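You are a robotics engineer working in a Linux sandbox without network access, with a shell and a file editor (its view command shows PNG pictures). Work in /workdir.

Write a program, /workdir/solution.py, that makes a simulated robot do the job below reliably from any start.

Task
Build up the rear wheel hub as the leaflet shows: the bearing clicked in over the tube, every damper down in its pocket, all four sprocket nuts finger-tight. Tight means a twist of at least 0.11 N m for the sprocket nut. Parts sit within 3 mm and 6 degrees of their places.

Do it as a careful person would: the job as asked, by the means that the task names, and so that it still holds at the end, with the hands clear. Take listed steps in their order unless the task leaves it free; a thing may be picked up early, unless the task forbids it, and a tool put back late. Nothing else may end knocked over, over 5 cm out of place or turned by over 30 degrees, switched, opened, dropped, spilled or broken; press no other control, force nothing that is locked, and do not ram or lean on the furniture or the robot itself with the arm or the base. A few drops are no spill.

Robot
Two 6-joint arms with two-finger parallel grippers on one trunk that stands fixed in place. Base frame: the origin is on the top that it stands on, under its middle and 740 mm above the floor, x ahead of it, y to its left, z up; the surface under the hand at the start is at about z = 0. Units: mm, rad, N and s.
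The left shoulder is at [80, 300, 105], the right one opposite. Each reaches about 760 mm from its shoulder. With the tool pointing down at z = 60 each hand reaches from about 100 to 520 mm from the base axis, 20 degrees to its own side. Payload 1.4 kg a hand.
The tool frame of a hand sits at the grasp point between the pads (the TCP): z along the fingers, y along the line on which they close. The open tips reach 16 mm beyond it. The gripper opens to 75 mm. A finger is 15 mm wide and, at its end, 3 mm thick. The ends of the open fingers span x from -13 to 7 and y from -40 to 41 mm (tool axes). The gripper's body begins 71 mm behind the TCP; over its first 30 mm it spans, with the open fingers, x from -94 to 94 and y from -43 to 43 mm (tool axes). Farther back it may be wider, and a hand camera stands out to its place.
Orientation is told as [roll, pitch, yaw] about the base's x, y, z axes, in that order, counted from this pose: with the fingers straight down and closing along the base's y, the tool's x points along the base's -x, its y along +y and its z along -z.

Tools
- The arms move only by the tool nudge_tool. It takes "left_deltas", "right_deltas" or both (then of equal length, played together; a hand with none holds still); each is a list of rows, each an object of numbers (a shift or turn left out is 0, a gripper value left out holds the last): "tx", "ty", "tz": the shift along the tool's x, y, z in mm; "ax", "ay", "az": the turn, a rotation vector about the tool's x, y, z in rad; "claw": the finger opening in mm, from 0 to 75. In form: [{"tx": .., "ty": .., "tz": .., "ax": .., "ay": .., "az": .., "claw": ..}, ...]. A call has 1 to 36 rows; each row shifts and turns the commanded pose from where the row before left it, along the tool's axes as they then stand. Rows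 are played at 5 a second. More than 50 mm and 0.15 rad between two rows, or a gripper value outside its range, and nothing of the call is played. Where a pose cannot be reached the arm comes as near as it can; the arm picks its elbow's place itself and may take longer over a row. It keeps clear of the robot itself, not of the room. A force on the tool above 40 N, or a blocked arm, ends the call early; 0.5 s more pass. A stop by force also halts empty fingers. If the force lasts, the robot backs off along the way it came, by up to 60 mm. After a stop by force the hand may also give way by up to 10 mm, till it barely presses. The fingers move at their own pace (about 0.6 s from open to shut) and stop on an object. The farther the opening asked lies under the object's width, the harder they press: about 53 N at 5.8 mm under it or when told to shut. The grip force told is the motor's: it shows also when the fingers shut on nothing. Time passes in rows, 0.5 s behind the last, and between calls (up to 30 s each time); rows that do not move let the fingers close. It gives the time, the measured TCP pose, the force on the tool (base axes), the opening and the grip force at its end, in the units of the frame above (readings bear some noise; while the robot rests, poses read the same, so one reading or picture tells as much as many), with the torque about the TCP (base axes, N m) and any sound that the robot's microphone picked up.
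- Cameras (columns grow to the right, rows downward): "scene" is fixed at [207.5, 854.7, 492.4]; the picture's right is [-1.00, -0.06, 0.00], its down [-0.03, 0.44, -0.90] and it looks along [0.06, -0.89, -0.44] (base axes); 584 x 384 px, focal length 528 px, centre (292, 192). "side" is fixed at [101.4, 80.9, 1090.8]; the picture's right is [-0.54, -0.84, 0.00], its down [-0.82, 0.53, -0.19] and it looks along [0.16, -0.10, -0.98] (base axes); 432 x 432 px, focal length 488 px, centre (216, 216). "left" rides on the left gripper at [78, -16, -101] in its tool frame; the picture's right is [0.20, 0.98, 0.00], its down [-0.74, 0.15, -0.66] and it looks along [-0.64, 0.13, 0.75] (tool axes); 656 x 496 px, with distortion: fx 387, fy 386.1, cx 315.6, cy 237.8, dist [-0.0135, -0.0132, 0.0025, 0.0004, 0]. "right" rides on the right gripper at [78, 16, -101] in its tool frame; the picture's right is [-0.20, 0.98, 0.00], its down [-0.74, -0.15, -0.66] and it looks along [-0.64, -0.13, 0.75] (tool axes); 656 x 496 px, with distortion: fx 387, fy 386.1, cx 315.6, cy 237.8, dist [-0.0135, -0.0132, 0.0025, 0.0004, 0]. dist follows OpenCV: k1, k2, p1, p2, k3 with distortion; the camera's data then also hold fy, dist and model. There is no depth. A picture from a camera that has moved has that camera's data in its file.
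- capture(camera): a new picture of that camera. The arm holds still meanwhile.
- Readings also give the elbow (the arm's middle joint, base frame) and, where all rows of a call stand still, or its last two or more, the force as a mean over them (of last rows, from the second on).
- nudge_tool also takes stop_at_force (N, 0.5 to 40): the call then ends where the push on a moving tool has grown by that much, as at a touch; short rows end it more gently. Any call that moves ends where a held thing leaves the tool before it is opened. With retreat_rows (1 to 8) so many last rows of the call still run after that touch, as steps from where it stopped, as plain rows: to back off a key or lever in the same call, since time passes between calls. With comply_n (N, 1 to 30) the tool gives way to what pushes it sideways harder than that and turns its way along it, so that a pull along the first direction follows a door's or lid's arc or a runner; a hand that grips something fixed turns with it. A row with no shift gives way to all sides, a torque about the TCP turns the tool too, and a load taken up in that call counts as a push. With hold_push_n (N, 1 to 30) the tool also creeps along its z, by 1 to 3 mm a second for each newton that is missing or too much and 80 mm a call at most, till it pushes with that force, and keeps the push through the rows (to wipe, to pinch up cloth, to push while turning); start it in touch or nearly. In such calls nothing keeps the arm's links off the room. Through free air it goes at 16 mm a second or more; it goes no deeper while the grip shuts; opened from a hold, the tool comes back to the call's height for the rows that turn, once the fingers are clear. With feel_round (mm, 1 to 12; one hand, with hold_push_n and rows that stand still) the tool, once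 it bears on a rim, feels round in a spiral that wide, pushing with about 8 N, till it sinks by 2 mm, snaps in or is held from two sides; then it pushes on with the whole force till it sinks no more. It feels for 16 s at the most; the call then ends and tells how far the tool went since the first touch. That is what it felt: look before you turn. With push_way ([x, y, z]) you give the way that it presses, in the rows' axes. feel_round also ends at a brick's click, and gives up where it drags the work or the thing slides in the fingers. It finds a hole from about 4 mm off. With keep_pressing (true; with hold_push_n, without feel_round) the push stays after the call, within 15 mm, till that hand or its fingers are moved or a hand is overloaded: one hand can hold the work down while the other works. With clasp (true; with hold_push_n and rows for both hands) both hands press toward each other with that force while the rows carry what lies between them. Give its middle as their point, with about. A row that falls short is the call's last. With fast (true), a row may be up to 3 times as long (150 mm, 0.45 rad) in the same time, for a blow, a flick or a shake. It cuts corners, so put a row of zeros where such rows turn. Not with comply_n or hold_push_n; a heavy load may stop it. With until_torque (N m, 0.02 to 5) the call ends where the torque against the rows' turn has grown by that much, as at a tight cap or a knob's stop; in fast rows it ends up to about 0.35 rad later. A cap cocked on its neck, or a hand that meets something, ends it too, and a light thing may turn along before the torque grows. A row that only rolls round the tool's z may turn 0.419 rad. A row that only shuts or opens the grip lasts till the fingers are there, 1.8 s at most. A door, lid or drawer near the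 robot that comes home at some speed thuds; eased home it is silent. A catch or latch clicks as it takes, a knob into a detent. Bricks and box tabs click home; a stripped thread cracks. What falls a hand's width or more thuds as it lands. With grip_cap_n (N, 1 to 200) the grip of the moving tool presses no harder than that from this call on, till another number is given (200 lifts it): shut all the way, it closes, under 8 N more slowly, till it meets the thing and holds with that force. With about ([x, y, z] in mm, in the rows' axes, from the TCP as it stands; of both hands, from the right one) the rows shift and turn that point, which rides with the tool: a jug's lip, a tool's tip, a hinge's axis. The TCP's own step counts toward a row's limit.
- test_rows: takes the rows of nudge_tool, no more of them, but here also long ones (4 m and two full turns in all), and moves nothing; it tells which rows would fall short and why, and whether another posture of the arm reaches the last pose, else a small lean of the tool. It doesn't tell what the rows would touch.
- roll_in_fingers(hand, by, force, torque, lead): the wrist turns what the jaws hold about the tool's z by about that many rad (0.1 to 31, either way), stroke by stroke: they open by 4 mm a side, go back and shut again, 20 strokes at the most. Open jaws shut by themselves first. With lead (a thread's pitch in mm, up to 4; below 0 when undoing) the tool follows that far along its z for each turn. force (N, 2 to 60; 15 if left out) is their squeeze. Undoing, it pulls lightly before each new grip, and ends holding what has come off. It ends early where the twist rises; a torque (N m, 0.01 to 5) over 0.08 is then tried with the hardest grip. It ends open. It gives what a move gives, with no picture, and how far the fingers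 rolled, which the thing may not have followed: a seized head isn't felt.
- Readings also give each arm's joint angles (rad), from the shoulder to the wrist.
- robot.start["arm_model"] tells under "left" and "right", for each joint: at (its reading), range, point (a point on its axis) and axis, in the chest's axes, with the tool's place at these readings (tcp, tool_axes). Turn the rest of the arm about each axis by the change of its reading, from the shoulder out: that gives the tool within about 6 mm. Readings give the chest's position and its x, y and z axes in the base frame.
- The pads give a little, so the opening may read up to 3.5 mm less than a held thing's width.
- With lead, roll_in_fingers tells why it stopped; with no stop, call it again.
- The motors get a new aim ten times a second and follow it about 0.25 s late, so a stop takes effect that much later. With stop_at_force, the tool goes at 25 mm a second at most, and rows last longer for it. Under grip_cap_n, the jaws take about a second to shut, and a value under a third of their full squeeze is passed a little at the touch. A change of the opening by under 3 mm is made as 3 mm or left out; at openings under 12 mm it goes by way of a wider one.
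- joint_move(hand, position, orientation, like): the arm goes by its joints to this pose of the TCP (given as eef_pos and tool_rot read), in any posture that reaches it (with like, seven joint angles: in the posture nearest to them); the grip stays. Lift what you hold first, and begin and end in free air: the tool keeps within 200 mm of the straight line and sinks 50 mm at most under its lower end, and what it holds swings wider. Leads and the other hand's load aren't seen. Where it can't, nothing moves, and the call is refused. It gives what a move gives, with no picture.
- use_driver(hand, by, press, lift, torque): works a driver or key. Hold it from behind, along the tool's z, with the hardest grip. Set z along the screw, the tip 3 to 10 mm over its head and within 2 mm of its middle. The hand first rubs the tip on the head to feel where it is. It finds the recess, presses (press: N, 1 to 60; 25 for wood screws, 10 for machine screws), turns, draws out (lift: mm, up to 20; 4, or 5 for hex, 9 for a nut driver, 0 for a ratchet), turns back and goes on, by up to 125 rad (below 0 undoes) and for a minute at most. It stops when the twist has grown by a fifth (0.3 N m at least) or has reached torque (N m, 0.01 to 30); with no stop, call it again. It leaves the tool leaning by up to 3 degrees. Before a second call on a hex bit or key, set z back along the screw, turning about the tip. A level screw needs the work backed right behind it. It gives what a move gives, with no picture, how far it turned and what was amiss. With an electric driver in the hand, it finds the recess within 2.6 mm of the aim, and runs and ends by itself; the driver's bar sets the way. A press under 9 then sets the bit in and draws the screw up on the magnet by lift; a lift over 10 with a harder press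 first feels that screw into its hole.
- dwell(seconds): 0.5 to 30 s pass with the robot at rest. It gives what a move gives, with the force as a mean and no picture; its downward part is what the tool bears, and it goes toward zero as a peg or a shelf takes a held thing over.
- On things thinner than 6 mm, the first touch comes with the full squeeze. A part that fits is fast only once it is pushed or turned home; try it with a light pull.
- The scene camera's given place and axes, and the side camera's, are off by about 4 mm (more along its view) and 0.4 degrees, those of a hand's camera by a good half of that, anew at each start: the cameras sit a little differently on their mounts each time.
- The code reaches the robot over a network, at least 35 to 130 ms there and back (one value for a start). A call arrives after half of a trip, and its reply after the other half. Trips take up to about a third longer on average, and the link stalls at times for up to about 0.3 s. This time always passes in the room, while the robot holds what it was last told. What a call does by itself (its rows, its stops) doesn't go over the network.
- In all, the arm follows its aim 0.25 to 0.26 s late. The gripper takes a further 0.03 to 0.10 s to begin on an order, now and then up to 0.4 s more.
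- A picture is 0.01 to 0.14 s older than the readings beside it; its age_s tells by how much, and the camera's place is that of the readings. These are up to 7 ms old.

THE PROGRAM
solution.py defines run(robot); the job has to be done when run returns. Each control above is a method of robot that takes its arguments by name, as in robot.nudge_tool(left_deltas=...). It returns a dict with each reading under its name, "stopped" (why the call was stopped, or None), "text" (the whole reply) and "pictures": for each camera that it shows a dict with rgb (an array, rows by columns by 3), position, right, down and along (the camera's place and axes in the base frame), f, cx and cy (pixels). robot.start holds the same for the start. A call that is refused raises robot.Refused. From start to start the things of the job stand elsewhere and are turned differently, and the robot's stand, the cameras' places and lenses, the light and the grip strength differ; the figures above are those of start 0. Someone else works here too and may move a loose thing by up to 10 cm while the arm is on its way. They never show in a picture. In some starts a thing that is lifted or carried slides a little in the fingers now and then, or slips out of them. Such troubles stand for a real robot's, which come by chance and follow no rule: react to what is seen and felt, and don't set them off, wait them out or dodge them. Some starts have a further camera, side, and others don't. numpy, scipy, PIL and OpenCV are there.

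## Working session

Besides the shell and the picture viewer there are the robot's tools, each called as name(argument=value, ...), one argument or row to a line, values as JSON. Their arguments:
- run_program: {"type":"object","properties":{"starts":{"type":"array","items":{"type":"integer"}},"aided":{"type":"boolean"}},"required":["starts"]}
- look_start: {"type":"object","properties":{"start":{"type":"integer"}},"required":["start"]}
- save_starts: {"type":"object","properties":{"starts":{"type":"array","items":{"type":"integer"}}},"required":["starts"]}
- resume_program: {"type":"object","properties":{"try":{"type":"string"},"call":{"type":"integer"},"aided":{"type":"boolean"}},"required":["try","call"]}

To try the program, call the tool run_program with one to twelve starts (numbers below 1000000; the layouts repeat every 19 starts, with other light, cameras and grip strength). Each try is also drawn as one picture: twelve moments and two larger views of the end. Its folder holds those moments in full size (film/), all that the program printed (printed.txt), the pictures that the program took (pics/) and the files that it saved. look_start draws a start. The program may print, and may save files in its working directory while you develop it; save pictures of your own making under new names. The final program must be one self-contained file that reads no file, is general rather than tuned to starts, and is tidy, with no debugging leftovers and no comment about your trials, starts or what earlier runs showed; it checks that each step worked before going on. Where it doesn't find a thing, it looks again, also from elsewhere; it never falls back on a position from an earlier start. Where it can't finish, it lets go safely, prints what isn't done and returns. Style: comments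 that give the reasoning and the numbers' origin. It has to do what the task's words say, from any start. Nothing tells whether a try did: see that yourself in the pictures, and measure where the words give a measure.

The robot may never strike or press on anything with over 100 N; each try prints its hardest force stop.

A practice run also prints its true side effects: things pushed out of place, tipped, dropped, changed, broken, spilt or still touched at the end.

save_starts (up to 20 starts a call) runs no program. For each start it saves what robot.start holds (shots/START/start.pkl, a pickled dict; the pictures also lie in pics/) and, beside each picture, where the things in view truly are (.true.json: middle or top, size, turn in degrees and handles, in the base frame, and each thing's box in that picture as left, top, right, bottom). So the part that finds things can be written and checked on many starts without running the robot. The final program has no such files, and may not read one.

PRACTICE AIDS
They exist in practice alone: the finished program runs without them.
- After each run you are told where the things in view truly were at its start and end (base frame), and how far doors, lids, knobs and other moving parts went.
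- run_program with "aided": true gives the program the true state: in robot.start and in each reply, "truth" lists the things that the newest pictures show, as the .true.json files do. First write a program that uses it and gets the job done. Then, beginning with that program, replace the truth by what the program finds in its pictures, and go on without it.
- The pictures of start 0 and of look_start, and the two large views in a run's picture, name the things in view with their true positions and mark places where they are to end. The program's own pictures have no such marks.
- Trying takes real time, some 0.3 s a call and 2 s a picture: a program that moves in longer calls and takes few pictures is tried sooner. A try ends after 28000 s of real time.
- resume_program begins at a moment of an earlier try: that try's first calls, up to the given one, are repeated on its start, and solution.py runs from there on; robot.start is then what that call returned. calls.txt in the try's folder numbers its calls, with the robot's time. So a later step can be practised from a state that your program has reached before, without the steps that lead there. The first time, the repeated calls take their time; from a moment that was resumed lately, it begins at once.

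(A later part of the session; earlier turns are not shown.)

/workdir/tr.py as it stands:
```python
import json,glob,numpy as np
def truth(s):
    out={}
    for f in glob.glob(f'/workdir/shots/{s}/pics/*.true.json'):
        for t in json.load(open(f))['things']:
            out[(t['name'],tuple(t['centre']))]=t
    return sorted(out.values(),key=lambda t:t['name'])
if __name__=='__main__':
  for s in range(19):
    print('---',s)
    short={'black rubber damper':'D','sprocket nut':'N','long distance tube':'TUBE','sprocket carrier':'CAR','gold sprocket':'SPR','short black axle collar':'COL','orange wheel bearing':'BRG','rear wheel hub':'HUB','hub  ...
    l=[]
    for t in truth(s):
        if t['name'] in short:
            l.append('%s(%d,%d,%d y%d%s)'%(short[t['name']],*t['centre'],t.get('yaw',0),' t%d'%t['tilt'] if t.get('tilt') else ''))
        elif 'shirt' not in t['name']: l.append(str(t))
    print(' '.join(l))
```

```bash
cd /workdir; cat src/80_job.py; cat dev/record.py; cat build.py
```

```text
# ---------------------------------------------------------------- the job

ORDER = [TUBE, BEARING] + 4 * [DAMPER] + [CARRIER, SPROCKET] + 4 * [NUT] + [COLLAR]  # as the leaflet numbers them
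PITCH = 1.25  # of the M8 studs
NUT_CLEAR, NUT_LIGHT, NUT_FIRM = 21.0, 10.5, 9.0  # openings: 3 mm off its corners, some 20 N on its flats, some 35 N


class Job(Eyes):
    def __init__(self, robot):
        super().__init__(robot)
        self.planner, self.to_do, self.plan = Planner(self.room, self.arms), list(ORDER), None

    def build(self):
        self.survey(ORDER)
        note("save", self, "survey")
        self.go_on()

    def go_on(self):
        while self.to_do:
            self.mount(self.to_do[0])
            self.to_do.pop(0)
            note("save", self, "left%d" % len(self.to_do))

    def mount(self, kind):
        """Gets one part from the table into its place. After a trouble it goes on from wherever the part then is."""
        self.plan, troubled, failures = None, False, 0
        self.planner.failures.clear()
        for _ in range(16):
            try:
                if troubled:
                    self.recover()
                troubled = False
                if not (self.plan and (self.plan.arm.held or self.plan.part in self.room.assembly)):
                    self.plan, failures = self.choose(kind), 0
                    self.take(self.plan)
                if self.plan.arm.held:
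                    self.plan = self.onward(self.plan, failures > 2)
                    if not self.plan.seats:
                        self.put_down(self.plan)
                        continue
                    (self.start_nut if kind is NUT else self.insert)(self.plan)
                (self.screw if kind is NUT else self.secure)(self.plan)
                return
            except Trouble as trouble:
                note("TROUBLE", trouble)
                troubled, failures = True, failures + 1
                if self.plan:
                    self.planner.failures[self.plan.arm, self.plan.grip] += 1
        raise Stuck("the %s won't get into its place" % kind.name)

    def recover(self):
        """Gets the hands clear, finds out whether they still hold anything, and seeks what was lost."""
        for arm in self.arms:
            if np.abs(arm.goal - own(arm, PARK)).max() < 0.05 and not arm.held:
                continue
            if arm.held:
                arm.set_claw(0)
                if arm.opening < 0.55 * self.plan.grip.width:
                    arm.held.pose = arm.tool @ arm.hold
                    self.lost.append(arm.held)
                    self.room.things.remove(arm.held)
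                    arm.held = None
            elif arm.reply[arm.name + "_gripper_force"] > 5:
                arm.set_claw(arm.opening + 10)
            arm.back_off(shift(z=25) @ arm.wanted if arm.held else arm.wanted @ shift(z=-25))
        while self.lost:
            self.seek([self.lost[-1].kind], self.lost[-1].middle)
            self.lost.pop()

    def give_up(self):
        """Puts down what a hand holds."""
        try:
            self.lost.clear()
            self.recover()
            if self.plan and self.plan.arm.held:
                self.put_down(self.onward(self.plan, True))
        except Trouble as trouble:
            print("could not put the part down:", trouble)

    def finish(self):
        for arm in self.arms:
            try:
                self.park(arm)
            except Trouble as trouble:
                print("could not park:", trouble)

    # ---- choosing

    def choose(self, kind):
        room = self.room
        if not room.loose(kind):
            self.seek([kind])
        if not room.loose(kind):
            # It may have been taken for a part of another kind.
            room.things, self.ghosts = room.besides(*room.loose(*RESTS)), []
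            self.seek([one for one in self.to_do if one in RESTS or one is kind])
        if not room.loose(kind):
            raise Stuck("no %s is to be found" % kind.name)
        plan = cheapest(filter(None, (self.planner.direct(part) for part in room.loose(kind))))
        # Beyond this cost a plan is at a joint's limit or within 2 mm of something.
        if not plan or plan.cost > 11:
            plan = cheapest(filter(None, [plan] + [self.planner.relayed(part) for part in room.loose(kind)]))
        if not plan:
            self.lose(room.loose(kind)[0], "can't be reached as it seems to lie")
        note("PLAN", kind.name, plan.part.middle.round(), int(tilt_of(plan.part.pose) / DEG), plan.arm.name, "lean", round(plan.grip.lean / DEG), "cost", float(plan.cost), plan.seats, apply(plan.end, kind.middle).round())
        return plan

    def onward(self, plan, anew):
        """The plan for the part as the fingers really hold it. anew: it is to be put down and taken again."""
        arm, part = plan.arm, plan.part
        plan = copy.copy(plan)
        nominal, plan.grip, plan.cost = plan.grip, plan.grip.as_held(arm.hold), 0.0
        cost, mouth = self.planner.seating(arm, plan.grip, part) if plan.seats and not anew else (np.inf, None)
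        if np.isfinite(cost):
            plan.end = mouth
        else:
            plan = self.planner.putting(part, [plan])
            if not plan:
                raise Trouble("there is no place to put the %s down" % part.kind.name)
        plan.grip = nominal
        note("  onward", plan.seats, float(cost), apply(plan.end, part.kind.middle).round(), int(tilt_of(plan.end) / DEG))
        return plan

    # ---- taking and putting down

    def take(self, plan):
        arm, grip, part = plan.arm, plan.grip, plan.part
        part.pose = part.pose @ plan.symmetry
        for _ in range(3):
            tool = part.pose @ grip.tool
            hover = arm.joints_for(tool @ shift(z=-HOVER))
            self.travel(arm, hover, OPEN if self.room.clearance(arm, hover, OPEN) > 5 else grip.opening)
            self.see_part(part, arm.look())
            if not np.isfinite(self.planner.taking(arm, grip, part.pose[None], part)[0]):
                raise Trouble("the %s lies otherwise than it seemed" % part.kind.name)
            change = difference(part.pose @ grip.tool, tool)
            if np.linalg.norm(change[:3]) < 15 * DEG and np.linalg.norm(change[3:]) < 10:
                break
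        tool = part.pose @ grip.tool
        path = arm.line(tool @ shift(z=-HOVER / 2))
        arm.play(np.vstack([path, path[-1], path[-1]]), {0: grip.opening})
        arm.settle()
        arm.glide(tool, 5.0)
        arm.settle()
        hold = inverse(arm.tool) @ part.pose
        arm.set_claw(0)
        note("  took", part.kind.name, arm.opening, difference(arm.tool, tool) * [57, 57, 57, 1, 1, 1])
        # The pads give by up to 3.5 mm; a nut held by its corners is 2 mm wider.
        if not -5 < arm.opening - grip.width < 3:
            raise Trouble("the fingers didn't close on the %s as they should" % part.kind.name)
        # Closing centres the part between the fingers.
        arm.held, arm.hold = part, shift(y=place(inverse(grip.tool))[1] - place(hold)[1]) @ hold
        for each in self.arms:
            each.heard_click = False
        arm.back_off(shift(z=10) @ tool @ shift(z=12 - HOVER))
        self.see_held(plan, arm.look())

    def let_go(self, arm, opening):
        arm.held.pose, arm.held = arm.tool @ arm.hold, None
        arm.set_claw(opening)

    def put_down(self, plan):
        arm, part = plan.arm, plan.part
        tool = plan.end @ inverse(arm.hold)
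        self.travel(arm, arm.joints_for(shift(z=25) @ tool))
        arm.glide(shift(z=9) @ tool, 8.0)
        arm.take_up_lag()
        # Heights are known to about 2 mm here, and the arm is soft.
        arm.glide(shift(z=-2.5) @ tool, 4.0)
        self.let_go(arm, plan.grip.opening)
        level = apply(plan.end, part.kind.points)[:, 2].min()
        attitude = turn(Z, yaw_of(plan.end)) if tilt_of(plan.end) < 50 * DEG else turn(rotvec(plan.end))
        part.pose = set_on(part.kind, attitude, *apply(plan.end, part.kind.middle)[:2], level)
        part.flat, part.level = True, part.pose[2, 3]
        arm.back_off(tool @ shift(z=-HOVER))

    # ---- getting a part into its seat

    def tool_over(self, plan, height):
        """The tool's pose that holds the part so high over its mouth."""
        return self.room.base.pose @ shift(z=height) @ plan.end @ inverse(plan.arm.hold)

    def approach(self, plan):
        """Brings the held part to 3 mm over its mouth, by pictures that show both."""
        arm = plan.arm
        self.travel(arm, lifted(arm.joints_for(self.tool_over(plan, OVER_MOUTH)), 0.05))
        for heights in ([OVER_MOUTH, 3.0], None):
            view = arm.look()
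            self.see_held(plan, view)
            self.see_base(view)
            arm.take_up_lag()
            if heights:
                arm.play(np.vstack([arm.line(self.tool_over(plan, heights[0])), arm.joints_for(self.tool_over(plan, heights[1]))]))
        note("  trim", arm.trim[3:])

    def peck(self, arm, last, aim, depth):
        """Lifts the part off the last aim, if any, and lowers it to depth below a new one."""
        rise = [] if last is None else [arm.line(shift(z=7) @ last, 5.0), arm.joints_for(shift(z=7) @ aim)]
        arm.play(np.vstack(rise + [arm.joints_for(shift(z=np.r_[3, 3, np.linspace(0.5, -depth, 4)]) @ aim)]))

    def offset(self, plan, view):
        """The step from the mouth to the held part's foot, while that may be touching."""
        foot = shift(*plan.part.kind.middle[:2])
        base = self.fit_base(view, FLEX * plan.arm.lag)
        return difference(view.tool @ plan.arm.hold @ foot, base @ plan.end @ foot)

    def standing(self, plan):
        """That step, from a new picture."""
        arm, kind, view = plan.arm, plan.part.kind, plan.arm.look()
        self.see_held(plan, view)
        step = self.offset(plan, view)
        if arm.lag > 1.5 and kind in (TUBE, BEARING, COLLAR, NUT) and step[5] > (-4.5 if kind is NUT else -2.6):
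            # The picture tells a small part's distance to 2 mm only. But one that is held up stands on the mouth or its chamfer.
            ray = place(plan.part.pose) - place(view.pose)
            fix = ray / ray[2] * (np.clip(step[5], 0 if kind is NUT else -1.5, 0) - step[5])
            arm.hold, step[3:] = inverse(view.tool) @ shift(*fix) @ view.tool @ arm.hold, step[3:] + fix
            note("   by ray", fix)
        note("   stands", step * [57, 57, 57, 1, 1, 1], "lag", float(arm.lag), arm.reply[arm.name + "_contact_force"])
        if tilt_of(inverse(self.room.base.pose @ plan.end) @ arm.wanted @ arm.hold) > 4.5 * DEG:
            raise Trouble("the %s has tipped in the fingers" % kind.name)
        return step

    def turn_held(self, arm, angles):
        """Turns the held part about its upright middle line, as far as the joints allow."""
        axis = apply(arm.wanted @ arm.hold, arm.held.kind.middle)
        path = arm.joints_for(about(axis, turn(Z, angles)) @ arm.wanted)
        able = joint_room(path) > 0.02
        arm.play(path[able] if able.any() else arm.goal[None])

    def corrected(self, plan, aim, step):
        """The next aim. A fifth of the miss is left, since part of it is chance."""
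        kind = plan.part.kind
        yaw = -0.7 * step[2] if kind in (DAMPER, CARRIER, SPROCKET) else 0.0
        rise = self.tool_over(plan, 0)[2, 3] - aim[2, 3]
        return shift(*-0.8 * step[3:5], rise) @ about(apply(aim @ plan.arm.hold, kind.middle), turn(Z, yaw)) @ aim

    def insert(self, plan):
        """Each move ends up to a millimetre off, more than most seats allow. So it pecks, looks and corrects."""
        arm, seat, probe = plan.arm, plan.seat, 5.5
        twist = seat.twist * np.array([1, 2, 3, 2, 1, 0, -1, -2, -3, -2, -1, 0]) / 3
        self.approach(plan)
        last, aim = None, self.tool_over(plan, 0)
        for _ in range(8):
            self.peck(arm, last, aim, probe)
            step = self.standing(plan)
            for depth, least in ((probe, 2.6), (seat.entry, seat.enough)):
                if depth > probe:
                    arm.glide(shift(z=-depth) @ aim, 3.0)
                    step = self.standing(plan)
                if -step[5] < least and np.linalg.norm(step[3:5]) < 2.5:
                    # Turned to and fro on a rim, a part rolls toward the hole's middle.
                    self.turn_held(arm, twist)
                    step = self.standing(plan)
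                if -step[5] < least:
                    break
            else:
                self.join(plan)
                self.let_go(arm, plan.grip.width + 7)
                self.withdraw(arm, seat.entry + OVER_MOUTH)
                return
            last, aim = aim, self.corrected(plan, aim, step)
        raise Trouble("the %s doesn't go in" % plan.part.kind.name)

    def join(self, plan):
        self.room.assembly.append(plan.part)

    def withdraw(self, arm, height):
        arm.back_off(shift(z=height) @ arm.wanted)
        arm.play(arm.filled([lifted(arm.goal, 0.08)] * 3), {0: OPEN})

    # ---- getting it home

    def secure(self, plan):
        """Sees whether the part has gone home, and presses it there if not."""
        room, part, kind = self.room, plan.part, plan.part.kind
        part.pose, felt = room.base.pose @ shift(z=-plan.seat.depth) @ plan.end, None
        for presses in range(3):
            high, tilt = self.see_seated(plan)
            clicked = any(arm.heard_click for arm in self.arms)
            if kind is BEARING:
                # Before its click it stands 2.2 mm high, so without the sound the picture must be clear about it.
                home = clicked and (high or 0) < 2.5 or presses > 0 and high is not None and high < 0.6
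            else:
                home = high is not None and high < 1.8 and tilt < 3.5 * DEG or felt is not None and felt < 1.8
            if home:
                return self.take_as_home(plan)
            if presses == 2 or high is not None and tilt > 7 * DEG:
                break
            felt = self.press(plan, plan.seat.depth - plan.seat.enough if high is None else high)
        room.assembly.remove(part)
        part.flat = False
        raise Trouble("the %s is stuck short of its place" % kind.name)

    def take_as_home(self, plan):
        room, part, below = self.room, plan.part, self.room.base
        part.pose = below.pose @ shift(z=-plan.seat.depth) @ plan.end
        if part.kind is CARRIER:
            room.base, part.level = part, below.level + place(plan.end)[2] - plan.seat.depth
        elif part.kind is SPROCKET:
            room.things.remove(part)
            room.assembly.remove(part)
            below.kind = WHEEL

    def press(self, plan, high):
        """Pushes on a part's top with the fingertips. Returns how far above home they find it."""
        way = self.planner.pressing(plan)
        if not way:
            raise Trouble("the %s can't be pressed" % plan.part.kind.name)
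        arm, tool, over = way.arm, way.end @ way.grip.tool, max(high, 0) + 6
        self.planner.failures[arm, way.grip] += 1
        self.travel(arm, lifted(arm.joints_for(shift(z=over) @ self.room.base.pose @ tool), 0.04), way.grip.opening)
        arm.glide(shift(z=over) @ self.room.base.pose @ tool, 6.0)
        self.see_base(arm.look())
        arm.take_up_lag()
        aim = self.room.base.pose @ tool
        arm.play(arm.joints_for(shift(z=[over, over]) @ aim))
        # Each mm of command beyond the touch adds 1.7 N. The bearing needs about 25 N, the others 13 N at most.
        for beyond in (12, 15, 18, 21) if plan.part.kind is BEARING else (8,):
            arm.glide(shift(z=-beyond) @ aim, 3.0)
            note("  press", beyond, arm.reply[arm.name + "_contact_force"], arm.heard_click)
            if arm.heard_click:
                break
        view = arm.look()
        # The tips touch some 0.8 mm before their outline does.
        high = place(view.tool)[2] - place(self.fit_base(view, FLEX * arm.lag) @ tool)[2] - 0.8
        note("  felt", float(high), way.arm.name, round(way.grip.lean / DEG))
        self.withdraw(arm, beyond + over)
        return high

    # ---- the nuts

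    def start_nut(self, plan):
        """Stands the nut on its stud to within a millimetre, and turns it under a light push till the thread takes it."""
        arm = plan.arm
        self.approach(plan)
        last, aim, depth = None, self.tool_over(plan, 0), plan.seat.entry
        for _ in range(16):
            self.peck(arm, last, aim, depth)
            step = self.standing(plan)
            if arm.lag < 2.5:
                depth = min(depth + 1.5, plan.seat.entry + 3)
            elif np.linalg.norm(step[3:5]) < 0.9:
                self.turn_held(arm, -np.arange(1, 16) * 7 * DEG)
                # As the thread takes it, it sinks by 2.5 mm; then it stays down under a light pull.
                after = self.offset(plan, arm.look())
                note("   turned", after[3:], "lag", float(arm.lag))
                if after[5] < step[5] - 1.3:
                    arm.glide(shift(z=arm.lag + 6) @ arm.wanted, 4.0)
                    after = self.offset(plan, arm.look())
                    note("   pulled", after[3:], "lag", float(arm.lag))
                    if after[5] < step[5] - 0.8:
                        arm.glide(shift(z=-4) @ arm.wanted, 4.0)
                        self.join(plan)
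                        self.let_go(arm, NUT_CLEAR)
                        return
                arm.glide(shift(z=7 - place(arm.wanted)[2] + place(aim)[2]) @ arm.wanted, 5.0)
            last, aim = aim, self.corrected(plan, aim, step)
        raise Trouble("the nut doesn't take the thread")

    def screw(self, plan):
        """Runs the nut down in strokes, fast while it is well above the sprocket, and tightens it."""
        arm, grip, seat, nut = plan.arm, plan.grip, plan.seat, plan.part
        depth = np.clip(place(self.room.base.pose @ plan.end)[2] - place(nut.pose)[2], 2.5, seat.depth)
        onto = self.room.base.pose @ shift(z=-depth) @ plan.end @ grip.tool
        if np.linalg.norm(place(onto) - place(arm.wanted)) > 14:
            self.travel(arm, lifted(arm.joints_for(shift(z=16) @ onto), 0.03), NUT_CLEAR + 4)
            self.see_base(arm.look())
            onto = self.room.base.pose @ shift(z=-depth) @ plan.end @ grip.tool
            arm.glide(shift(z=14) @ onto)
            arm.glide(onto, 4.0)
        arm.trim, free = np.zeros(6), 0.0
        for _ in range(40):
            seen = self.nut_depth(plan, depth)
            depth = depth if seen is None else seen
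            nut.pose = self.room.base.pose @ shift(z=-depth) @ plan.end
            here = nut.pose @ turn(Z, yaw_of(inverse(nut.pose) @ arm.wanted @ inverse(grip.tool)))
            able = able_turns(arm, grip, here, (0, -1), 0.035)
            back, fore = (np.cumprod(way).sum() * TURN_STEPS[1] for way in (able[:0:-1], able[1:]))
            if back + fore < 45 * DEG:
                raise Trouble("there is no room to turn the nut")
            fast = seen is not None and depth + PITCH * (back + fore) / (2 * np.pi) < seat.depth - 0.55

            def turned(angles, lead):
                return arm.joints_for(here @ shift(z=-lead * (angles + back) / (2 * np.pi)) @ turn(Z, -angles) @ grip.tool)

            backs = np.linspace(0, -back, int(back / 0.4) + 2)[1:]
            claw = NUT_LIGHT if fast else NUT_FIRM
            arm.play(np.vstack([arm.goal, turned(np.r_[backs, -back, -back], 0)]), {0: NUT_CLEAR, len(backs) + 2: claw}, fast=True)
            if arm.opening < claw + 0.9:
                self.room.assembly.remove(nut)
                self.lose(nut, "has come off its stud")
            fores = np.linspace(-back, fore, int((back + fore) / (0.4 if fast else 0.12)) + 2)[1:]
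            options = {"fast": True, "until_torque": 0.3} if fast else {"until_torque": 0.15}
            if arm.play(turned(np.r_[fores, fore], PITCH), **options):
                depth, free = depth + PITCH * (back + fore) / (2 * np.pi), arm.twist if fast else free
                note("  stroke", round(back / DEG), round(fore / DEG), fast, arm.opening, arm.twist)
            elif self.tighten(plan, free):
                depth = self.nut_depth(plan, seat.depth - 1)
                arm.set_claw(NUT_CLEAR)
                if depth is not None and depth < seat.depth - 1.5:
                    raise Trouble("the nut jams on its stud")
                nut.pose = self.room.base.pose @ shift(z=-seat.depth) @ plan.end
                return self.withdraw(arm, 16)
        raise Trouble("the nut doesn't come tight")

    def tighten(self, plan, free):
        """Goes on in small steps, and tells whether the nut is tight. free: the twist that is read while it spins.

        The task asks for 0.11 N m. The wheel starts to turn along on its mat at about 0.3 N m.
        """
        arm, start = plan.arm, self.fit_base(plan.arm.look())
        for _ in range(7):
            axis = place(arm.wanted @ inverse(plan.grip.tool))
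            path = arm.joints_for(about(axis, turn(Z, [-0.06, -0.06])) @ arm.wanted)
            if joint_room(path).min() < 0.0:
                return False
            arm.play(path)
            twist, along = arm.twist - free, -yaw_of(inverse(start) @ self.fit_base(arm.look()))
            note("  tighten", arm.twist, "free", free, "along", float(along / DEG), arm.opening)
            if twist > 0.26 or twist > 0.16 and along > 1.5 * DEG or along > 5 * DEG:
                return True
        return False


def run(robot):
    job = Job(robot)
    try:
        job.build()
    except (Stuck, Trouble) as trouble:
        job.give_up()
        print("stopped: %s. Not done: %s." % (trouble, ", ".join(kind.name for kind in job.to_do)))
    job.finish()


# ---- development only: records every call and reply
import pickle as _pickle, sys as _sys, time as _time, traceback as _traceback, io as _io, os as _os
_run = run
class _Recorder:
    def __init__(s, robot):
        s.robot, s.Refused, s.start = robot, robot.Refused, robot.start
        s.file = open('calls.pkl', 'wb'); s.n = 0; s.dump('start', {}, robot.start)
    def dump(s, name, kw, r):
        if isinstance(r, dict) and r.get('pictures'):
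            r = dict(r, pictures={k: dict(p, rgb=cv2.imencode('.png', p['rgb'])[1]) for k, p in r['pictures'].items() if k in ('left', 'right')})
        _pickle.dump((name, kw, r), s.file); s.file.flush()
    def __getattr__(s, name):
        def call(**kw):
            s.n += 1
            try: r = getattr(s.robot, name)(**kw)
            except s.Refused as e:
                s.dump(name, kw, 'REFUSED ' + str(e)); raise
            s.dump(name, kw, r)
            extra = [l for l in r['text'].split('\n') if l and not l.startswith(('left_', 'right_', 'chest', 'time_s', 'every row', 'left joints', 'right joints'))]
            if extra and name not in ('capture',): note('    >', name, ' / '.join(extra)[:400])
            return r
        return call
class _P(_pickle.Pickler):
    def persistent_id(s, o):
        if isinstance(o, Kind): return ('kind', o.name)
        if isinstance(o, Seat): return ('seat', [k.name for k, v in SEATS.items() if v is o][0])
        if type(o).__name__ in ('_Recorder', 'Replay'): return ('robot', 0)
        if isinstance(o, type) and globals().get(o.__name__) is o and o.__module__ == Kind.__module__: return ('class', o.__name__)
        if isinstance(o, HandView):
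            return ('view', o.arm.name, o.joints, o.finger_solids, dict(o.picture, rgb=cv2.imencode('.png', o.picture['rgb'])[1].tobytes()), id(o))
def _save(job, name):
    with open(name + '.ck', 'wb') as f: _P(f).dump((_rec.n, job.__dict__))
    note('checkpoint', name)
def _load(path, robot, cls):
    views = {}
    class U(_pickle.Unpickler):
        def persistent_load(s, p):
            if p[0] == 'kind': return globals()[p[1].upper()]
            if p[0] == 'robot': return robot
            if p[0] == 'seat': return SEATS[globals()[p[1].upper()]]
            if p[0] == 'class': return globals()[p[1]]
            if p[5] not in views:
                v = HandView.__new__(HandView); pic = dict(p[4], rgb=cv2.imdecode(np.frombuffer(p[4]['rgb'], np.uint8), 1))
                View.__init__(v, pic, None); v.arm, v.joints, v.finger_solids, v.picture = p[1], p[2], p[3], pic; views[p[5]] = v
            return views[p[5]]
    n, d = U(open(path, 'rb')).load(); job = cls.__new__(cls); job.__dict__.update(d)
    if robot is not None: robot.n = n
    for v in views.values(): v.arm = [a for a in job.arms if a.name == v.arm][0]; v.behind([])
    return job
_shots = {}
def _view(view, *things):
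    sc = 2; key = _rec.n
    im = _shots.get(key)
    if im is None: _shots.clear(); im = _shots[key] = cv2.resize(view.rgb[:, :, ::-1], None, fx=sc, fy=sc, interpolation=cv2.INTER_CUBIC)
    for thing in things:
        E = carried(thing.pose, view.edges_of(thing.kind.shape, thing.pose))
        for u in (view.pixels(E[:, :3]) + .5) * sc - .5 if len(E) else []:
            cv2.circle(im, (int(u[0] * 16), int(u[1] * 16)), 14, (0, 0, 255) if thing.kind in RESTS else (0, 255, 0), -1, cv2.LINE_AA, 4)
    cv2.imwrite('o%04d.jpg' % key, im[:780][::-1, ::-1], [cv2.IMWRITE_JPEG_QUALITY, 80])
def run(robot):
    global note, _rec
    _rec = rec = _Recorder(robot); log = open('log.txt', 'w'); t0 = _time.time()
    np.set_printoptions(suppress=True, linewidth=250, precision=2, legacy='1.25')
    def note(*a):
        if str(a[0]) == 'view': return _view(*a[1:])
        if str(a[0]) == 'save': return _save(*a[1:])
        print('[%d %ds]' % (rec.n, _time.time() - t0), *[round(x, 2) if isinstance(x, float) else x for x in a], file=log, flush=True)
    try: _run(rec)
    except Exception:
        note(_traceback.format_exc()); print(_traceback.format_exc()[-120:])
    note('end')
import glob,sys,re
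parts=[open(f).read().rstrip('\n') for f in sorted(glob.glob('/workdir/src/[0-9]*.py'))]
s='\n\n\n'.join(parts)+'\n'
if 'final' in sys.argv:
    s=re.sub(r'(?m)^ *note\(.*\)\n','',s)
else:
    for f in sys.argv[1:]: s+='\n\n'+open(f).read()
    s+=open('/workdir/dev/record.py').read()
open('/workdir/solution.py','w').write(s)
compile(s,'solution.py','exec')
```

```bash
cd /workdir; python3 build.py; cat lib.py; cat t6.py; cat last.sh ov.py; python3 tr.py | head -60
```

```text
# dev: loads all src parts into this namespace
import glob,pickle,json,time
for _f in sorted(glob.glob('/workdir/src/[1-9]*.py')): exec(compile(open(_f).read(),_f,'exec'))
np.set_printoptions(suppress=True,linewidth=200,precision=2)
from mont import mont
def tool_of(p,R):
    T=shift(*p); T[:3,:3]=R; return T
def dots(v,edges,sc=2,col=(0,255,0),im=None,gm=1):
    if im is None: im=cv2.resize((255*(v.rgb[:,:,::-1]/255)**gm).astype(np.uint8),None,fx=sc,fy=sc,interpolation=cv2.INTER_CUBIC)
    if len(edges):
      for u in (v.pixels(edges[:,:3])+.5)*sc-.5:
        if abs(u).max()<5000: cv2.circle(im,(int(round(u[0]*16)),int(round(u[1]*16))),12,col,-1,cv2.LINE_AA,4)
    return im
def overlay(v,shape,pose,sc=2,col=(0,255,0),im=None,gm=1): return dots(v,carried(pose,v.edges_of(shape,pose)),sc,col,im,gm)
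def around(v,im,p,sc,half):
    u=(v.pixels(np.array(p,float))*sc).astype(int); h=int(half*sc); b=cv2.copyMakeBorder(im,3000,3000,3000,3000,0) if (u<h).any() or u[0]+h>im.shape[1] or u[1]+h>im.shape[0] else None
    if b is not None: u=np.clip(u,-2000,3000)+3000; im=b
    return im[u[1]-h:u[1]+h,u[0]-h:u[0]+h].copy()
def shape_ba(make,g0,items,spread,reaches,gsd):
    """items: list of [views, pose, expected]; refines shared shape parameters g and poses"""
    g=np.array(g0,float); P6=np.diag(np.array(spread,float)**-2.)
    for reach in reaches:
        H=np.diag(np.array(gsd,float)**-2.); b=H@(g-g0); keep=[]; shares=[]
        for it in items:
            views,pose,exp=it[:3]; A=P6.copy(); bx=P6@difference(pose,exp); B=np.zeros((6,len(g)))
            for v in views:
                full=make(g,v); eye=apply(inverse(pose),place(v.pose)); E=v.edges_of(full,pose)
                if len(E)<3: continue
                d=np.linalg.norm(E[:,None,:3]-full.edges[None,:,:3],axis=2) if len(full.inner)==0 else np.linalg.norm(E[:,None,:3]-np.vstack([full.edges,full.inner])[None,:,:3],axis=2)
                idx=d.argmin(1); ok=d.min(1)<1e-6; E=E[ok]; idx=idx[ok]
                px,n,found=v.match(carried(pose,E),reach); f=Fit.__new__(Fit); f.pose=pose
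                e,J=f.linearised(v,E[found,:3],px[found],n[found]); w=1/(1+(e/max(.5,reach/4))**2); shares.append(np.exp(-e**2).sum()/len(E))
                Jg=[]
                for j in range(len(g)):
                    s2=make(g+np.eye(len(g))[j]*.01,v); Jg.append((f.linearised(v,np.vstack([s2.edges,s2.inner])[idx][found,:3],px[found],n[found])[0]-e)/.01)
                Jg=np.array(Jg).T; A+=J.T@(J*w[:,None]); bx+=J.T@(w*e); B+=J.T@(Jg*w[:,None]); H+=Jg.T@(Jg*w[:,None]); b+=Jg.T@(w*e)
            Ai=np.linalg.inv(A); H-=B.T@Ai@B; b-=B.T@Ai@bx; keep.append((Ai,B,bx))
        dg=-np.linalg.solve(H,b); g=g+dg
        for it,(Ai,B,bx) in zip(items,keep): it[1]=moved(it[1],-Ai@(bx+B@dg))
    print('share',np.mean(shares).round(2),np.min(shares).round(2),g)
    return g
def load_calls(folder):
    out=[]; f=open(f'/workdir/runs/{folder}/calls.pkl','rb')
    while True:
        try: n,kw,r=pickle.load(f)
        except EOFError: return out
        if isinstance(r,dict) and r.get('pictures'):
            for p in r['pictures'].values(): p['rgb']=cv2.imdecode(p['rgb'],1)
        out.append((n,kw,r))
class EndOfReplay(BaseException): pass
class Replay:
    """plays back a recorded run; strict=False ignores differing arguments"""
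    class Refused(Exception): pass
    def __init__(s,folder,strict=False):
        s.calls=load_calls(folder); s.start=s.calls[0][2]; s.n=0; s.strict=strict
    def __getattr__(s,name):
        def call(**kw):
            if s.n+1>=len(s.calls) or s.calls[s.n+1][0]!=name: raise EndOfReplay(s.n)
            s.n+=1; r=s.calls[s.n][2]
            if isinstance(r,str): raise s.Refused(r)
            return r
        return call
def survey_views(folder):
    R=Replay(folder); arms={k:Arm(R,k) for k in ('left','right')}; views=[]; truth={}
    for n,kw,r in R.calls:
        for t in (r.get('truth') or []) if isinstance(r,dict) else []: truth[(t['name'],tuple(t['centre']))]=t
        if n=='capture':
            a=arms[kw['camera']]; R.calls[R.n+1:R.n+1]=[]; p=r['pictures'][a.name]
            a.joints=backward(a.side,camera_pose(p)@inverse(a.mount)); views.append(HandView(a,p))
    return R,list(arms.values()),views,list(truth.values())
def note(*a): print(*a)
NAMES={'black rubber damper':'damper','sprocket nut':'nut','long distance tube':'tube','sprocket carrier':'carrier','gold sprocket':'sprocket','short black axle collar':'collar','orange wheel bearing':'bearing','rear wheel hub':'hub','hub parts board':'board'}
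def calibrated(s):
    R,arms,views,truth=survey_views(f'007_start{s}')
    A,P=pickle.load(open(f'/workdir/runs/007_start{s}/cal.pkl','rb'))
    for a,(e,f) in zip(arms,A): a.errors,a.fingers=e,f
    L={k:Thing(k,P[k.name]) for k in (BOARD,HUB,CARRIER,SPROCKET)}
    b=[t for t in truth if 'board' in t['name']][0]['centre']; W=L[BOARD].pose@shift(-b[0],-b[1],0)
    T=[(NAMES[t['name']],apply(W,t['centre']),t) for t in truth if NAMES.get(t['name']) in ('damper','nut','tube','collar','bearing')]
    for v in views: v.behind([L[HUB],L[CARRIER],L[SPROCKET]])
    return arms,views,L,T,W
def bench_for(s):
    """room with the parts found in a recorded survey (cached)"""
    import os
    arms,views,L,T,W=calibrated(s); board=L[BOARD]; room=Room()
    room.things+=[board,L[HUB],L[CARRIER],L[SPROCKET],find_leaflet(views,board)]
    f=f'/workdir/runs/007_start{s}/parts.pkl'
    if not os.path.exists(f):
        F=find_parts(views,views,board,L[HUB].pose,room.besides(board),[TUBE,BEARING,COLLAR]+[DAMPER,NUT]*4)
        pickle.dump([(p.kind.name,p.pose) for p in F],open(f,'wb'))
    K={k.name:k for k in RESTS}; parts=[Thing(K[n],p) for n,p in pickle.load(open(f,'rb'))]
    room.things+=parts; room.board,room.base,room.assembly=board,L[HUB],[L[HUB]]
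    room.things.append(Thing(BARS,shift(*place(L[SPROCKET].pose)[:2],BOARD_TOP)))
    return arms,room,L,parts
_note=note
exec(open('/workdir/dev/record.py').read())
def ck(path,cls=None): return _load('/workdir/runs/'+path+'.ck',None,cls or Job)
from lib import *
import sys
def note(*a): pass
import lib; lib.note=note
def show(p):
    if not p: return '-'
    part=p.part; T=part.pose@p.symmetry@p.grip.tool
    return '%s lean %d cost %.1f pick-tilt %d'%(p.arm.name[0],round(p.grip.lean/DEG),p.cost,180-tilt_of(T)/DEG)+('' if p.seats else ' -> %s tilt %d'%(apply(p.end,part.kind.middle).round(),tilt_of(p.end)/DEG))
for s in sys.argv[1:]:
    arms,room,L,parts=bench_for(s); J=Job.__new__(Job); J.room=room; J.arms=arms; J.planner=P=Planner(room,arms)
    print('==',s,int(s)%19,place(room.base.pose).round())
    for kind in ORDER:
        if not room.loose(kind): print('  no',kind.name); continue
        t=time.time(); d=cheapest(filter(None,map(P.direct,room.loose(kind)))); out=show(d); part=(d.part if d else room.loose(kind)[0]); at=(part.middle.round(),int(tilt_of(part.pose)/DEG))
        for k in range(3):
            if d and d.cost<=11: break
            r=cheapest(filter(None,[d]+[P.relayed(p) for p in room.loose(kind)])); out+=' | relay '+show(r)
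            if not r or r.seats: d=r; break
            part=r.part; part.pose=set_on(kind,turn(Z,yaw_of(r.end)) if tilt_of(r.end)<.9 else turn(rotvec(r.end)),*apply(r.end,kind.middle)[:2],apply(r.end,kind.points)[:,2].min())
            d=P.direct(part); out+=' | then '+show(d)
        if d and kind is not NUT: w=P.pressing(d); out+='   press '+('%s %d %.1f'%(w.arm.name[0],round(w.grip.lean/DEG),w.cost) if w else 'NONE')
        print('  ',kind.name,*at,out,'%.0fs'%(time.time()-t))
        if d: room.assembly.append(d.part); J.take_as_home(d)
        else: room.things.remove(part)
d=$(ls -d /workdir/runs/0*_start* | grep -v pkl | tail -1); echo $d; cut -c1-${1:-230} $d/log.txt
import sys,glob
from mont import mont
d=sys.argv[1]; d=glob.glob(f'/workdir/runs/{d}*')[0]; fs=[f'{d}/o{int(n):04d}.jpg' for n in sys.argv[2:]]
mont('/workdir/v/a.png',fs,cols=2 if len(fs)<5 else 3,crop=(330,150,1030,780),scale=1.0 if len(fs)<5 else 0.75)
--- 0
D(478,-142,22 y29) D(449,37,22 y-144) D(339,-272,22 y-81) D(435,-333,22 y110) SPR(392,282,29 y-90) BOARD(350,10,13 y-90) TUBE(217,50,34 y-81) BRG(149,13,6 y-129) HUB(315,10,49 y-90) COL(263,-274,24 y-95) CAR(280,170,33 y-90) N(390,-129,19 y40) N(439,-205,19 y172) N(197,-106,7 y-58) N(242,-336,19 y88)
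--- 1
D(463,2,22 y144) D(430,-95,22 y-2) D(328,-197,22 y109) D(256,-323,17 y-67 t25) SPR(392,332,29 y-90) BOARD(350,60,13 y-90) TUBE(185,-19,22 y-82) BRG(148,-94,6 y-161) HUB(315,60,49 y-90) COL(180,-202,12 y69) CAR(280,220,33 y-90) N(319,-135,19 y179) N(377,-51,19 y-150) N(203,97,7 y-133) N(417,-330,7 y-48)
--- 2
D(431,-15,22 y162) D(448,-117,22 y-152) D(445,-228,22 y149) D(307,-295,22 y-122) SPR(392,332,29 y-90) {'name': 'hub leaflet', 'centre': [628.0, 82.0, 133.0], 'size': [420.0, 193.0, 265.0], 'yaw': -90.0, 'tilt': 0, 'foot_top_z': [0.0, 265.0], 'box': [-32, 216, 275, 508]} BOARD(350,60,13 y-90) TUBE(158,65,22 y-9) BRG(127,-122,6 y-49) HUB(315,60,49 y-90) COL(223,-241,24 y-22) CAR(280,220,33 y-90) N(323,-109,19 y165) N(422,146,19 y130) N(119,-3,7 y-15) N(299,-231,19 y25)
--- 3
D(395,-152,22 y80) D(452,125,22 y-143) D(312,-286,22 y34) D(411,-238,22 y-152) SPR(392,332,29 y-90) {'name': 'hub leaflet', 'centre': [622.0, -48.0, 133.0], 'size': [420.0, 193.0, 265.0], 'yaw': -91.0, 'tilt': 0, 'foot_top_z': [0.0, 265.0], 'box': [-32, 173, 111, 506]} BOARD(350,60,13 y-90) TUBE(260,-179,34 y53) BRG(196,-139,6 y105) HUB(315,60,49 y-90) COL(232,-274,24 y103) CAR(280,220,33 y-90) N(291,-117,19 y6) N(124,-184,7 y-138) N(477,-292,19 y-113)
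--- 4
D(451,-82,22 y-175) D(444,-199,22 y-81) D(478,-393,22 y82) D(444,-476,16 y-105 t24) SPR(392,182,29 y-90) {'name': 'hub leaflet', 'centre': [619.0, -135.0, 133.0], 'size': [420.0, 193.0, 265.0], 'yaw': -87.0, 'tilt': 0, 'foot_top_z': [0.0, 265.0], 'box': [-32, 171, 36, 329]} BOARD(350,-90,13 y-90) TUBE(179,-45,9 y90 t90) BRG(109,-122,6 y-48) HUB(315,-90,49 y-90) COL(234,-347,24 y61) CAR(280,70,33 y-90) N(197,-205,7 y68) N(286,-386,19 y149)
--- 5
D(463,129,22 y-34) D(495,-188,17 y-6 t35) D(283,-247,22 y160) D(375,-375,17 y112 t22) SPR(392,282,29 y-90) BOARD(350,10,13 y-90) TUBE(178,-86,22 y-45) BRG(119,-36,6 y-120) HUB(315,10,49 y-90) COL(152,-260,12 y-69) CAR(280,170,33 y-90) N(293,-93,19 y42) N(460,50,19 y-12) N(153,16,7 y-100) N(484,-334,19 y-142)
--- 6
D(426,-86,22 y96) D(300,-101,22 y162) D(412,-202,22 y-90) D(415,-291,22 y-44) SPR(392,332,29 y-90) {'name': 'hub leaflet', 'centre': [627.0, 71.0, 133.0], 'size': [420.0, 193.0, 265.0], 'yaw': -89.0, 'tilt': 0, 'foot_top_z': [0.0, 265.0], 'box': [-32, 172, 266, 508]} BOARD(350,60,13 y-90) TUBE(175,-115,22 y116) BRG(224,-163,18 y-161) HUB(315,60,49 y-90) COL(197,-256,12 y27) CAR(280,220,33 y-90) N(499,-14,8 y-12 t101) N(428,172,19 y-175) N(169,20,7 y-124) N(504,-184,7 y-61)
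--- 7
D(461,5,22 y-55) D(299,-205,22 y12) D(480,-290,22 y121) D(308,-335,22 y169) SPR(392,282,29 y-90) BOARD(350,10,13 y-90) TUBE(185,-161,9 y90 t90) BRG(198,-20,12 y81 t21) HUB(315,10,49 y-90) COL(204,-261,12 y142) CAR(280,170,33 y-90) N(305,-137,19 y170) N(422,-69,19 y-31) N(103,-39,7 y161) N(350,-256,19 y-70)
--- 8
D(316,-225,22 y2) D(428,-89,22 y-22) D(415,-374,22 y29) D(234,-415,21 y3 t19) SPR(342,232,29 y-90) BOARD(300,-40,13 y-90) TUBE(137,-184,22 y159) BRG(221,-172,18 y138) HUB(265,-40,49 y-90) COL(142,-328,12 y116) CAR(230,120,33 y-90) N(353,119,19 y-137) N(386,16,19 y94) N(133,-64,7 y45) N(287,-386,19 y4)
--- 9
D(462,-95,22 y-50) D(412,-186,22 y90) D(412,-252,22 y-90) D(359,-350,22 y92) SPR(392,282,29 y-90) BOARD(350,10,13 y-90) TUBE(342,-222,34 y-73) BRG(223,-101,18 y140) HUB(315,10,49 y-90) COL(273,-279,24 y-73) CAR(280,170,33 y-90) N(474,32,19 y71) N(481,105,19 y149) N(115,-198,7 y-15) N(487,-384,7 y-42)
--- 10
D(495,107,17 y-4 t36) D(310,-54,22 y114) D(283,-222,19 y177 t16) D(404,-232,10 y65) SPR(392,432,29 y-90) {'name': 'hub leaflet', 'centre': [623.0, 179.0, 133.0], 'size': [420.0, 193.0, 265.0], 'yaw': -90.0, 'tilt': 0, 'foot_top_z': [0.0, 265.0], 'box': [-32, 174, 377, 508]} BOARD(350,160,13 y-90) TUBE(183,35,22 y89) BRG(198,-41,12 y1 t21) HUB(315,160,49 y-90) COL(257,-139,24 y69) CAR(280,320,33 y-90) N(506,208,8 y-3 t101) N(378,27,19 y-14) N(140,76,7 y-170) N(204,-209,8 y75 t97)
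--- 11
D(448,32,22 y-72) D(463,-119,22 y-129) D(499,-248,17 y25 t23) D(389,-303,22 y14) SPR(392,332,29 y-90) {'name': 'hub leaflet', 'centre': [625.0, 60.0, 133.0], 'size': [420.0, 193.0, 265.0], 'yaw': -90.0, 'tilt': 0, 'foot_top_z': [0.0, 265.0], 'box': [-32, 194, 243, 508]} BOARD(350,60,13 y-90) TUBE(150,-120,22 y-130) BRG(101,24,6 y-102) HUB(315,60,49 y-90) COL(233,-279,24 y-116) CAR(280,220,33 y-90) N(479,-58,19 y86) N(330,-37,19 y176) N(123,-73,7 y179) N(289,-269,19 y-4)
--- 12
D(317,-168,22 y-14) D(460,46,22 y-80) D(469,-240,22 y174) D(383,-287,22 y79) SPR(392,332,29 y-90) {'name': 'hub leaflet', 'centre': [620.0, 44.0, 133.0], 'size': [420.0, 193.0, 265.0], 'yaw': -91.0, 'tilt': 0, 'foot_top_z': [0.0, 265.0], 'box': [-32, 249, 241, 508]} BOARD(350,60,13 y-90) TUBE(152,-115,22 y-136) BRG(199,-140,12 y-90 t22) HUB(315,60,49 y-90) COL(244,-273,24 y79) CAR(280,220,33 y-90) N(462,148,19 y62) N(499,-330,7 y105)
--- 13
D(480,-66,22 y179) D(412,-136,22 y90) D(385,-214,22 y-173) D(453,-331,17 y-147 t14) SPR(392,332,29 y-90) {'name': 'hub leaflet', 'centre': [625.0, 60.0, 133.0], 'size': [420.0, 193.0, 265.0], 'yaw': -90.0, 'tilt': 0, 'foot_top_z': [0.0, 265.0], 'box': [-32, 188, 253, 508]} BOARD(350,60,13 y-90) TUBE(179,98,22 y-96) BRG(129,-28,6 y-112) HUB(315,60,49 y-90) COL(280,-252,24 y178) CAR(280,220,33 y-90) N(500,26,7 y-75) N(412,72,19 y174) N(201,45,7 y111) N(439,-265,19 y62)
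--- 14
D(388,-122,22 y38) D(460,1,22 y-118) D(291,-301,22 y-171) D(449,-274,22 y114) SPR(392,332,29 y-90) {'name': 'hub leaflet', 'centre': [616.0, 62.0, 133.0], 'size': [420.0, 193.0, 265.0], 'yaw': -89.0, 'tilt': 0, 'foot_top_z': [0.0, 265.0], 'box': [-32, 196, 242, 508]} BOARD(350,60,13 y-90) TUBE(182,-61,22 y26) BRG(201,-163,13 y-42 t24) HUB(315,60,49 y-90) COL(224,-215,24 y-21) CAR(280,220,33 y-90) N(477,121,19 y-34) N(473,-128,19 y-76) N(255,-60,19 y9) N(337,-307,19 y-85)
--- 15
D(434,-2,22 y-149) D(412,-236,22 y90) D(505,-356,16 y-32 t19) D(274,-430,17 y149 t18) SPR(392,232,29 y-90) BOARD(350,-40,13 y-90) TUBE(218,-106,34 y20) BRG(137,-48,6 y50) HUB(315,-40,49 y-90) COL(184,-348,12 y111) CAR(280,120,33 y-90) N(471,-110,19 y117) N(309,-221,19 y93) N(236,-194,19 y23) N(292,-355,19 y-68)
--- 16
D(392,-5,22 y134) D(259,-246,22 y175) D(249,-426,16 y-114 t22) D(439,-432,10 y109) SPR(342,232,29 y-90) BOARD(300,-40,13 y-90) TUBE(127,-103,9 y91 t90) BRG(89,-64,6 y94) HUB(265,-40,49 y-90) COL(227,-318,24 y169) CAR(230,120,33 y-90) N(384,84,19 y-7) N(384,-117,19 y-101) N(120,7,7 y161) N(454,-285,7 y-91)
--- 17
D(472,72,22 y36) D(402,-154,22 y-111) D(359,-327,15 y89 t25) D(268,-286,22 y-95) SPR(392,332,29 y-90) {'name': 'hub leaflet', 'centre': [625.0, 60.0, 133.0], 'size': [420.0, 193.0, 265.0], 'yaw': -90.0, 'tilt': 0, 'foot_top_z': [0.0, 265.0], 'box': [-32, 233, 254, 508]} BOARD(350,60,13 y-90) TUBE(176,36,22 y174) BRG(169,95,6 y-136) HUB(315,60,49 y-90) COL(170,-223,12 y178) CAR(280,220,33 y-90) N(483,-108,19 y170) N(499,-157,7 y-162) N(183,-112,7 y-29) N(377,-283,19 y-22)
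--- 18
D(498,6,19 y-19 t52) D(373,-153,22 y-163) D(270,-319,18 y113 t30) D(475,-202,22 y-57) SPR(392,332,29 y-90) {'name': 'hub leaflet', 'centre': [625.0, 60.0, 133.0], 'size': [420.0, 193.0, 265.0], 'yaw': -90.0, 'tilt': 0, 'foot_top_z': [0.0, 265.0], 'box': [-32, 178, 257, 508]} BOARD(350,60,13 y-90) TUBE(179,89,22 y-57) BRG(143,-27,6 y71) HUB(315,60,49 y-90) COL(186,-231,11 y90 t90) CAR(280,220,33 y-90) N(460,-94,19 y-4) N(381,-82,19 y-72) N(231,-146,19 y-27) N(442,-332,7 y88)
```

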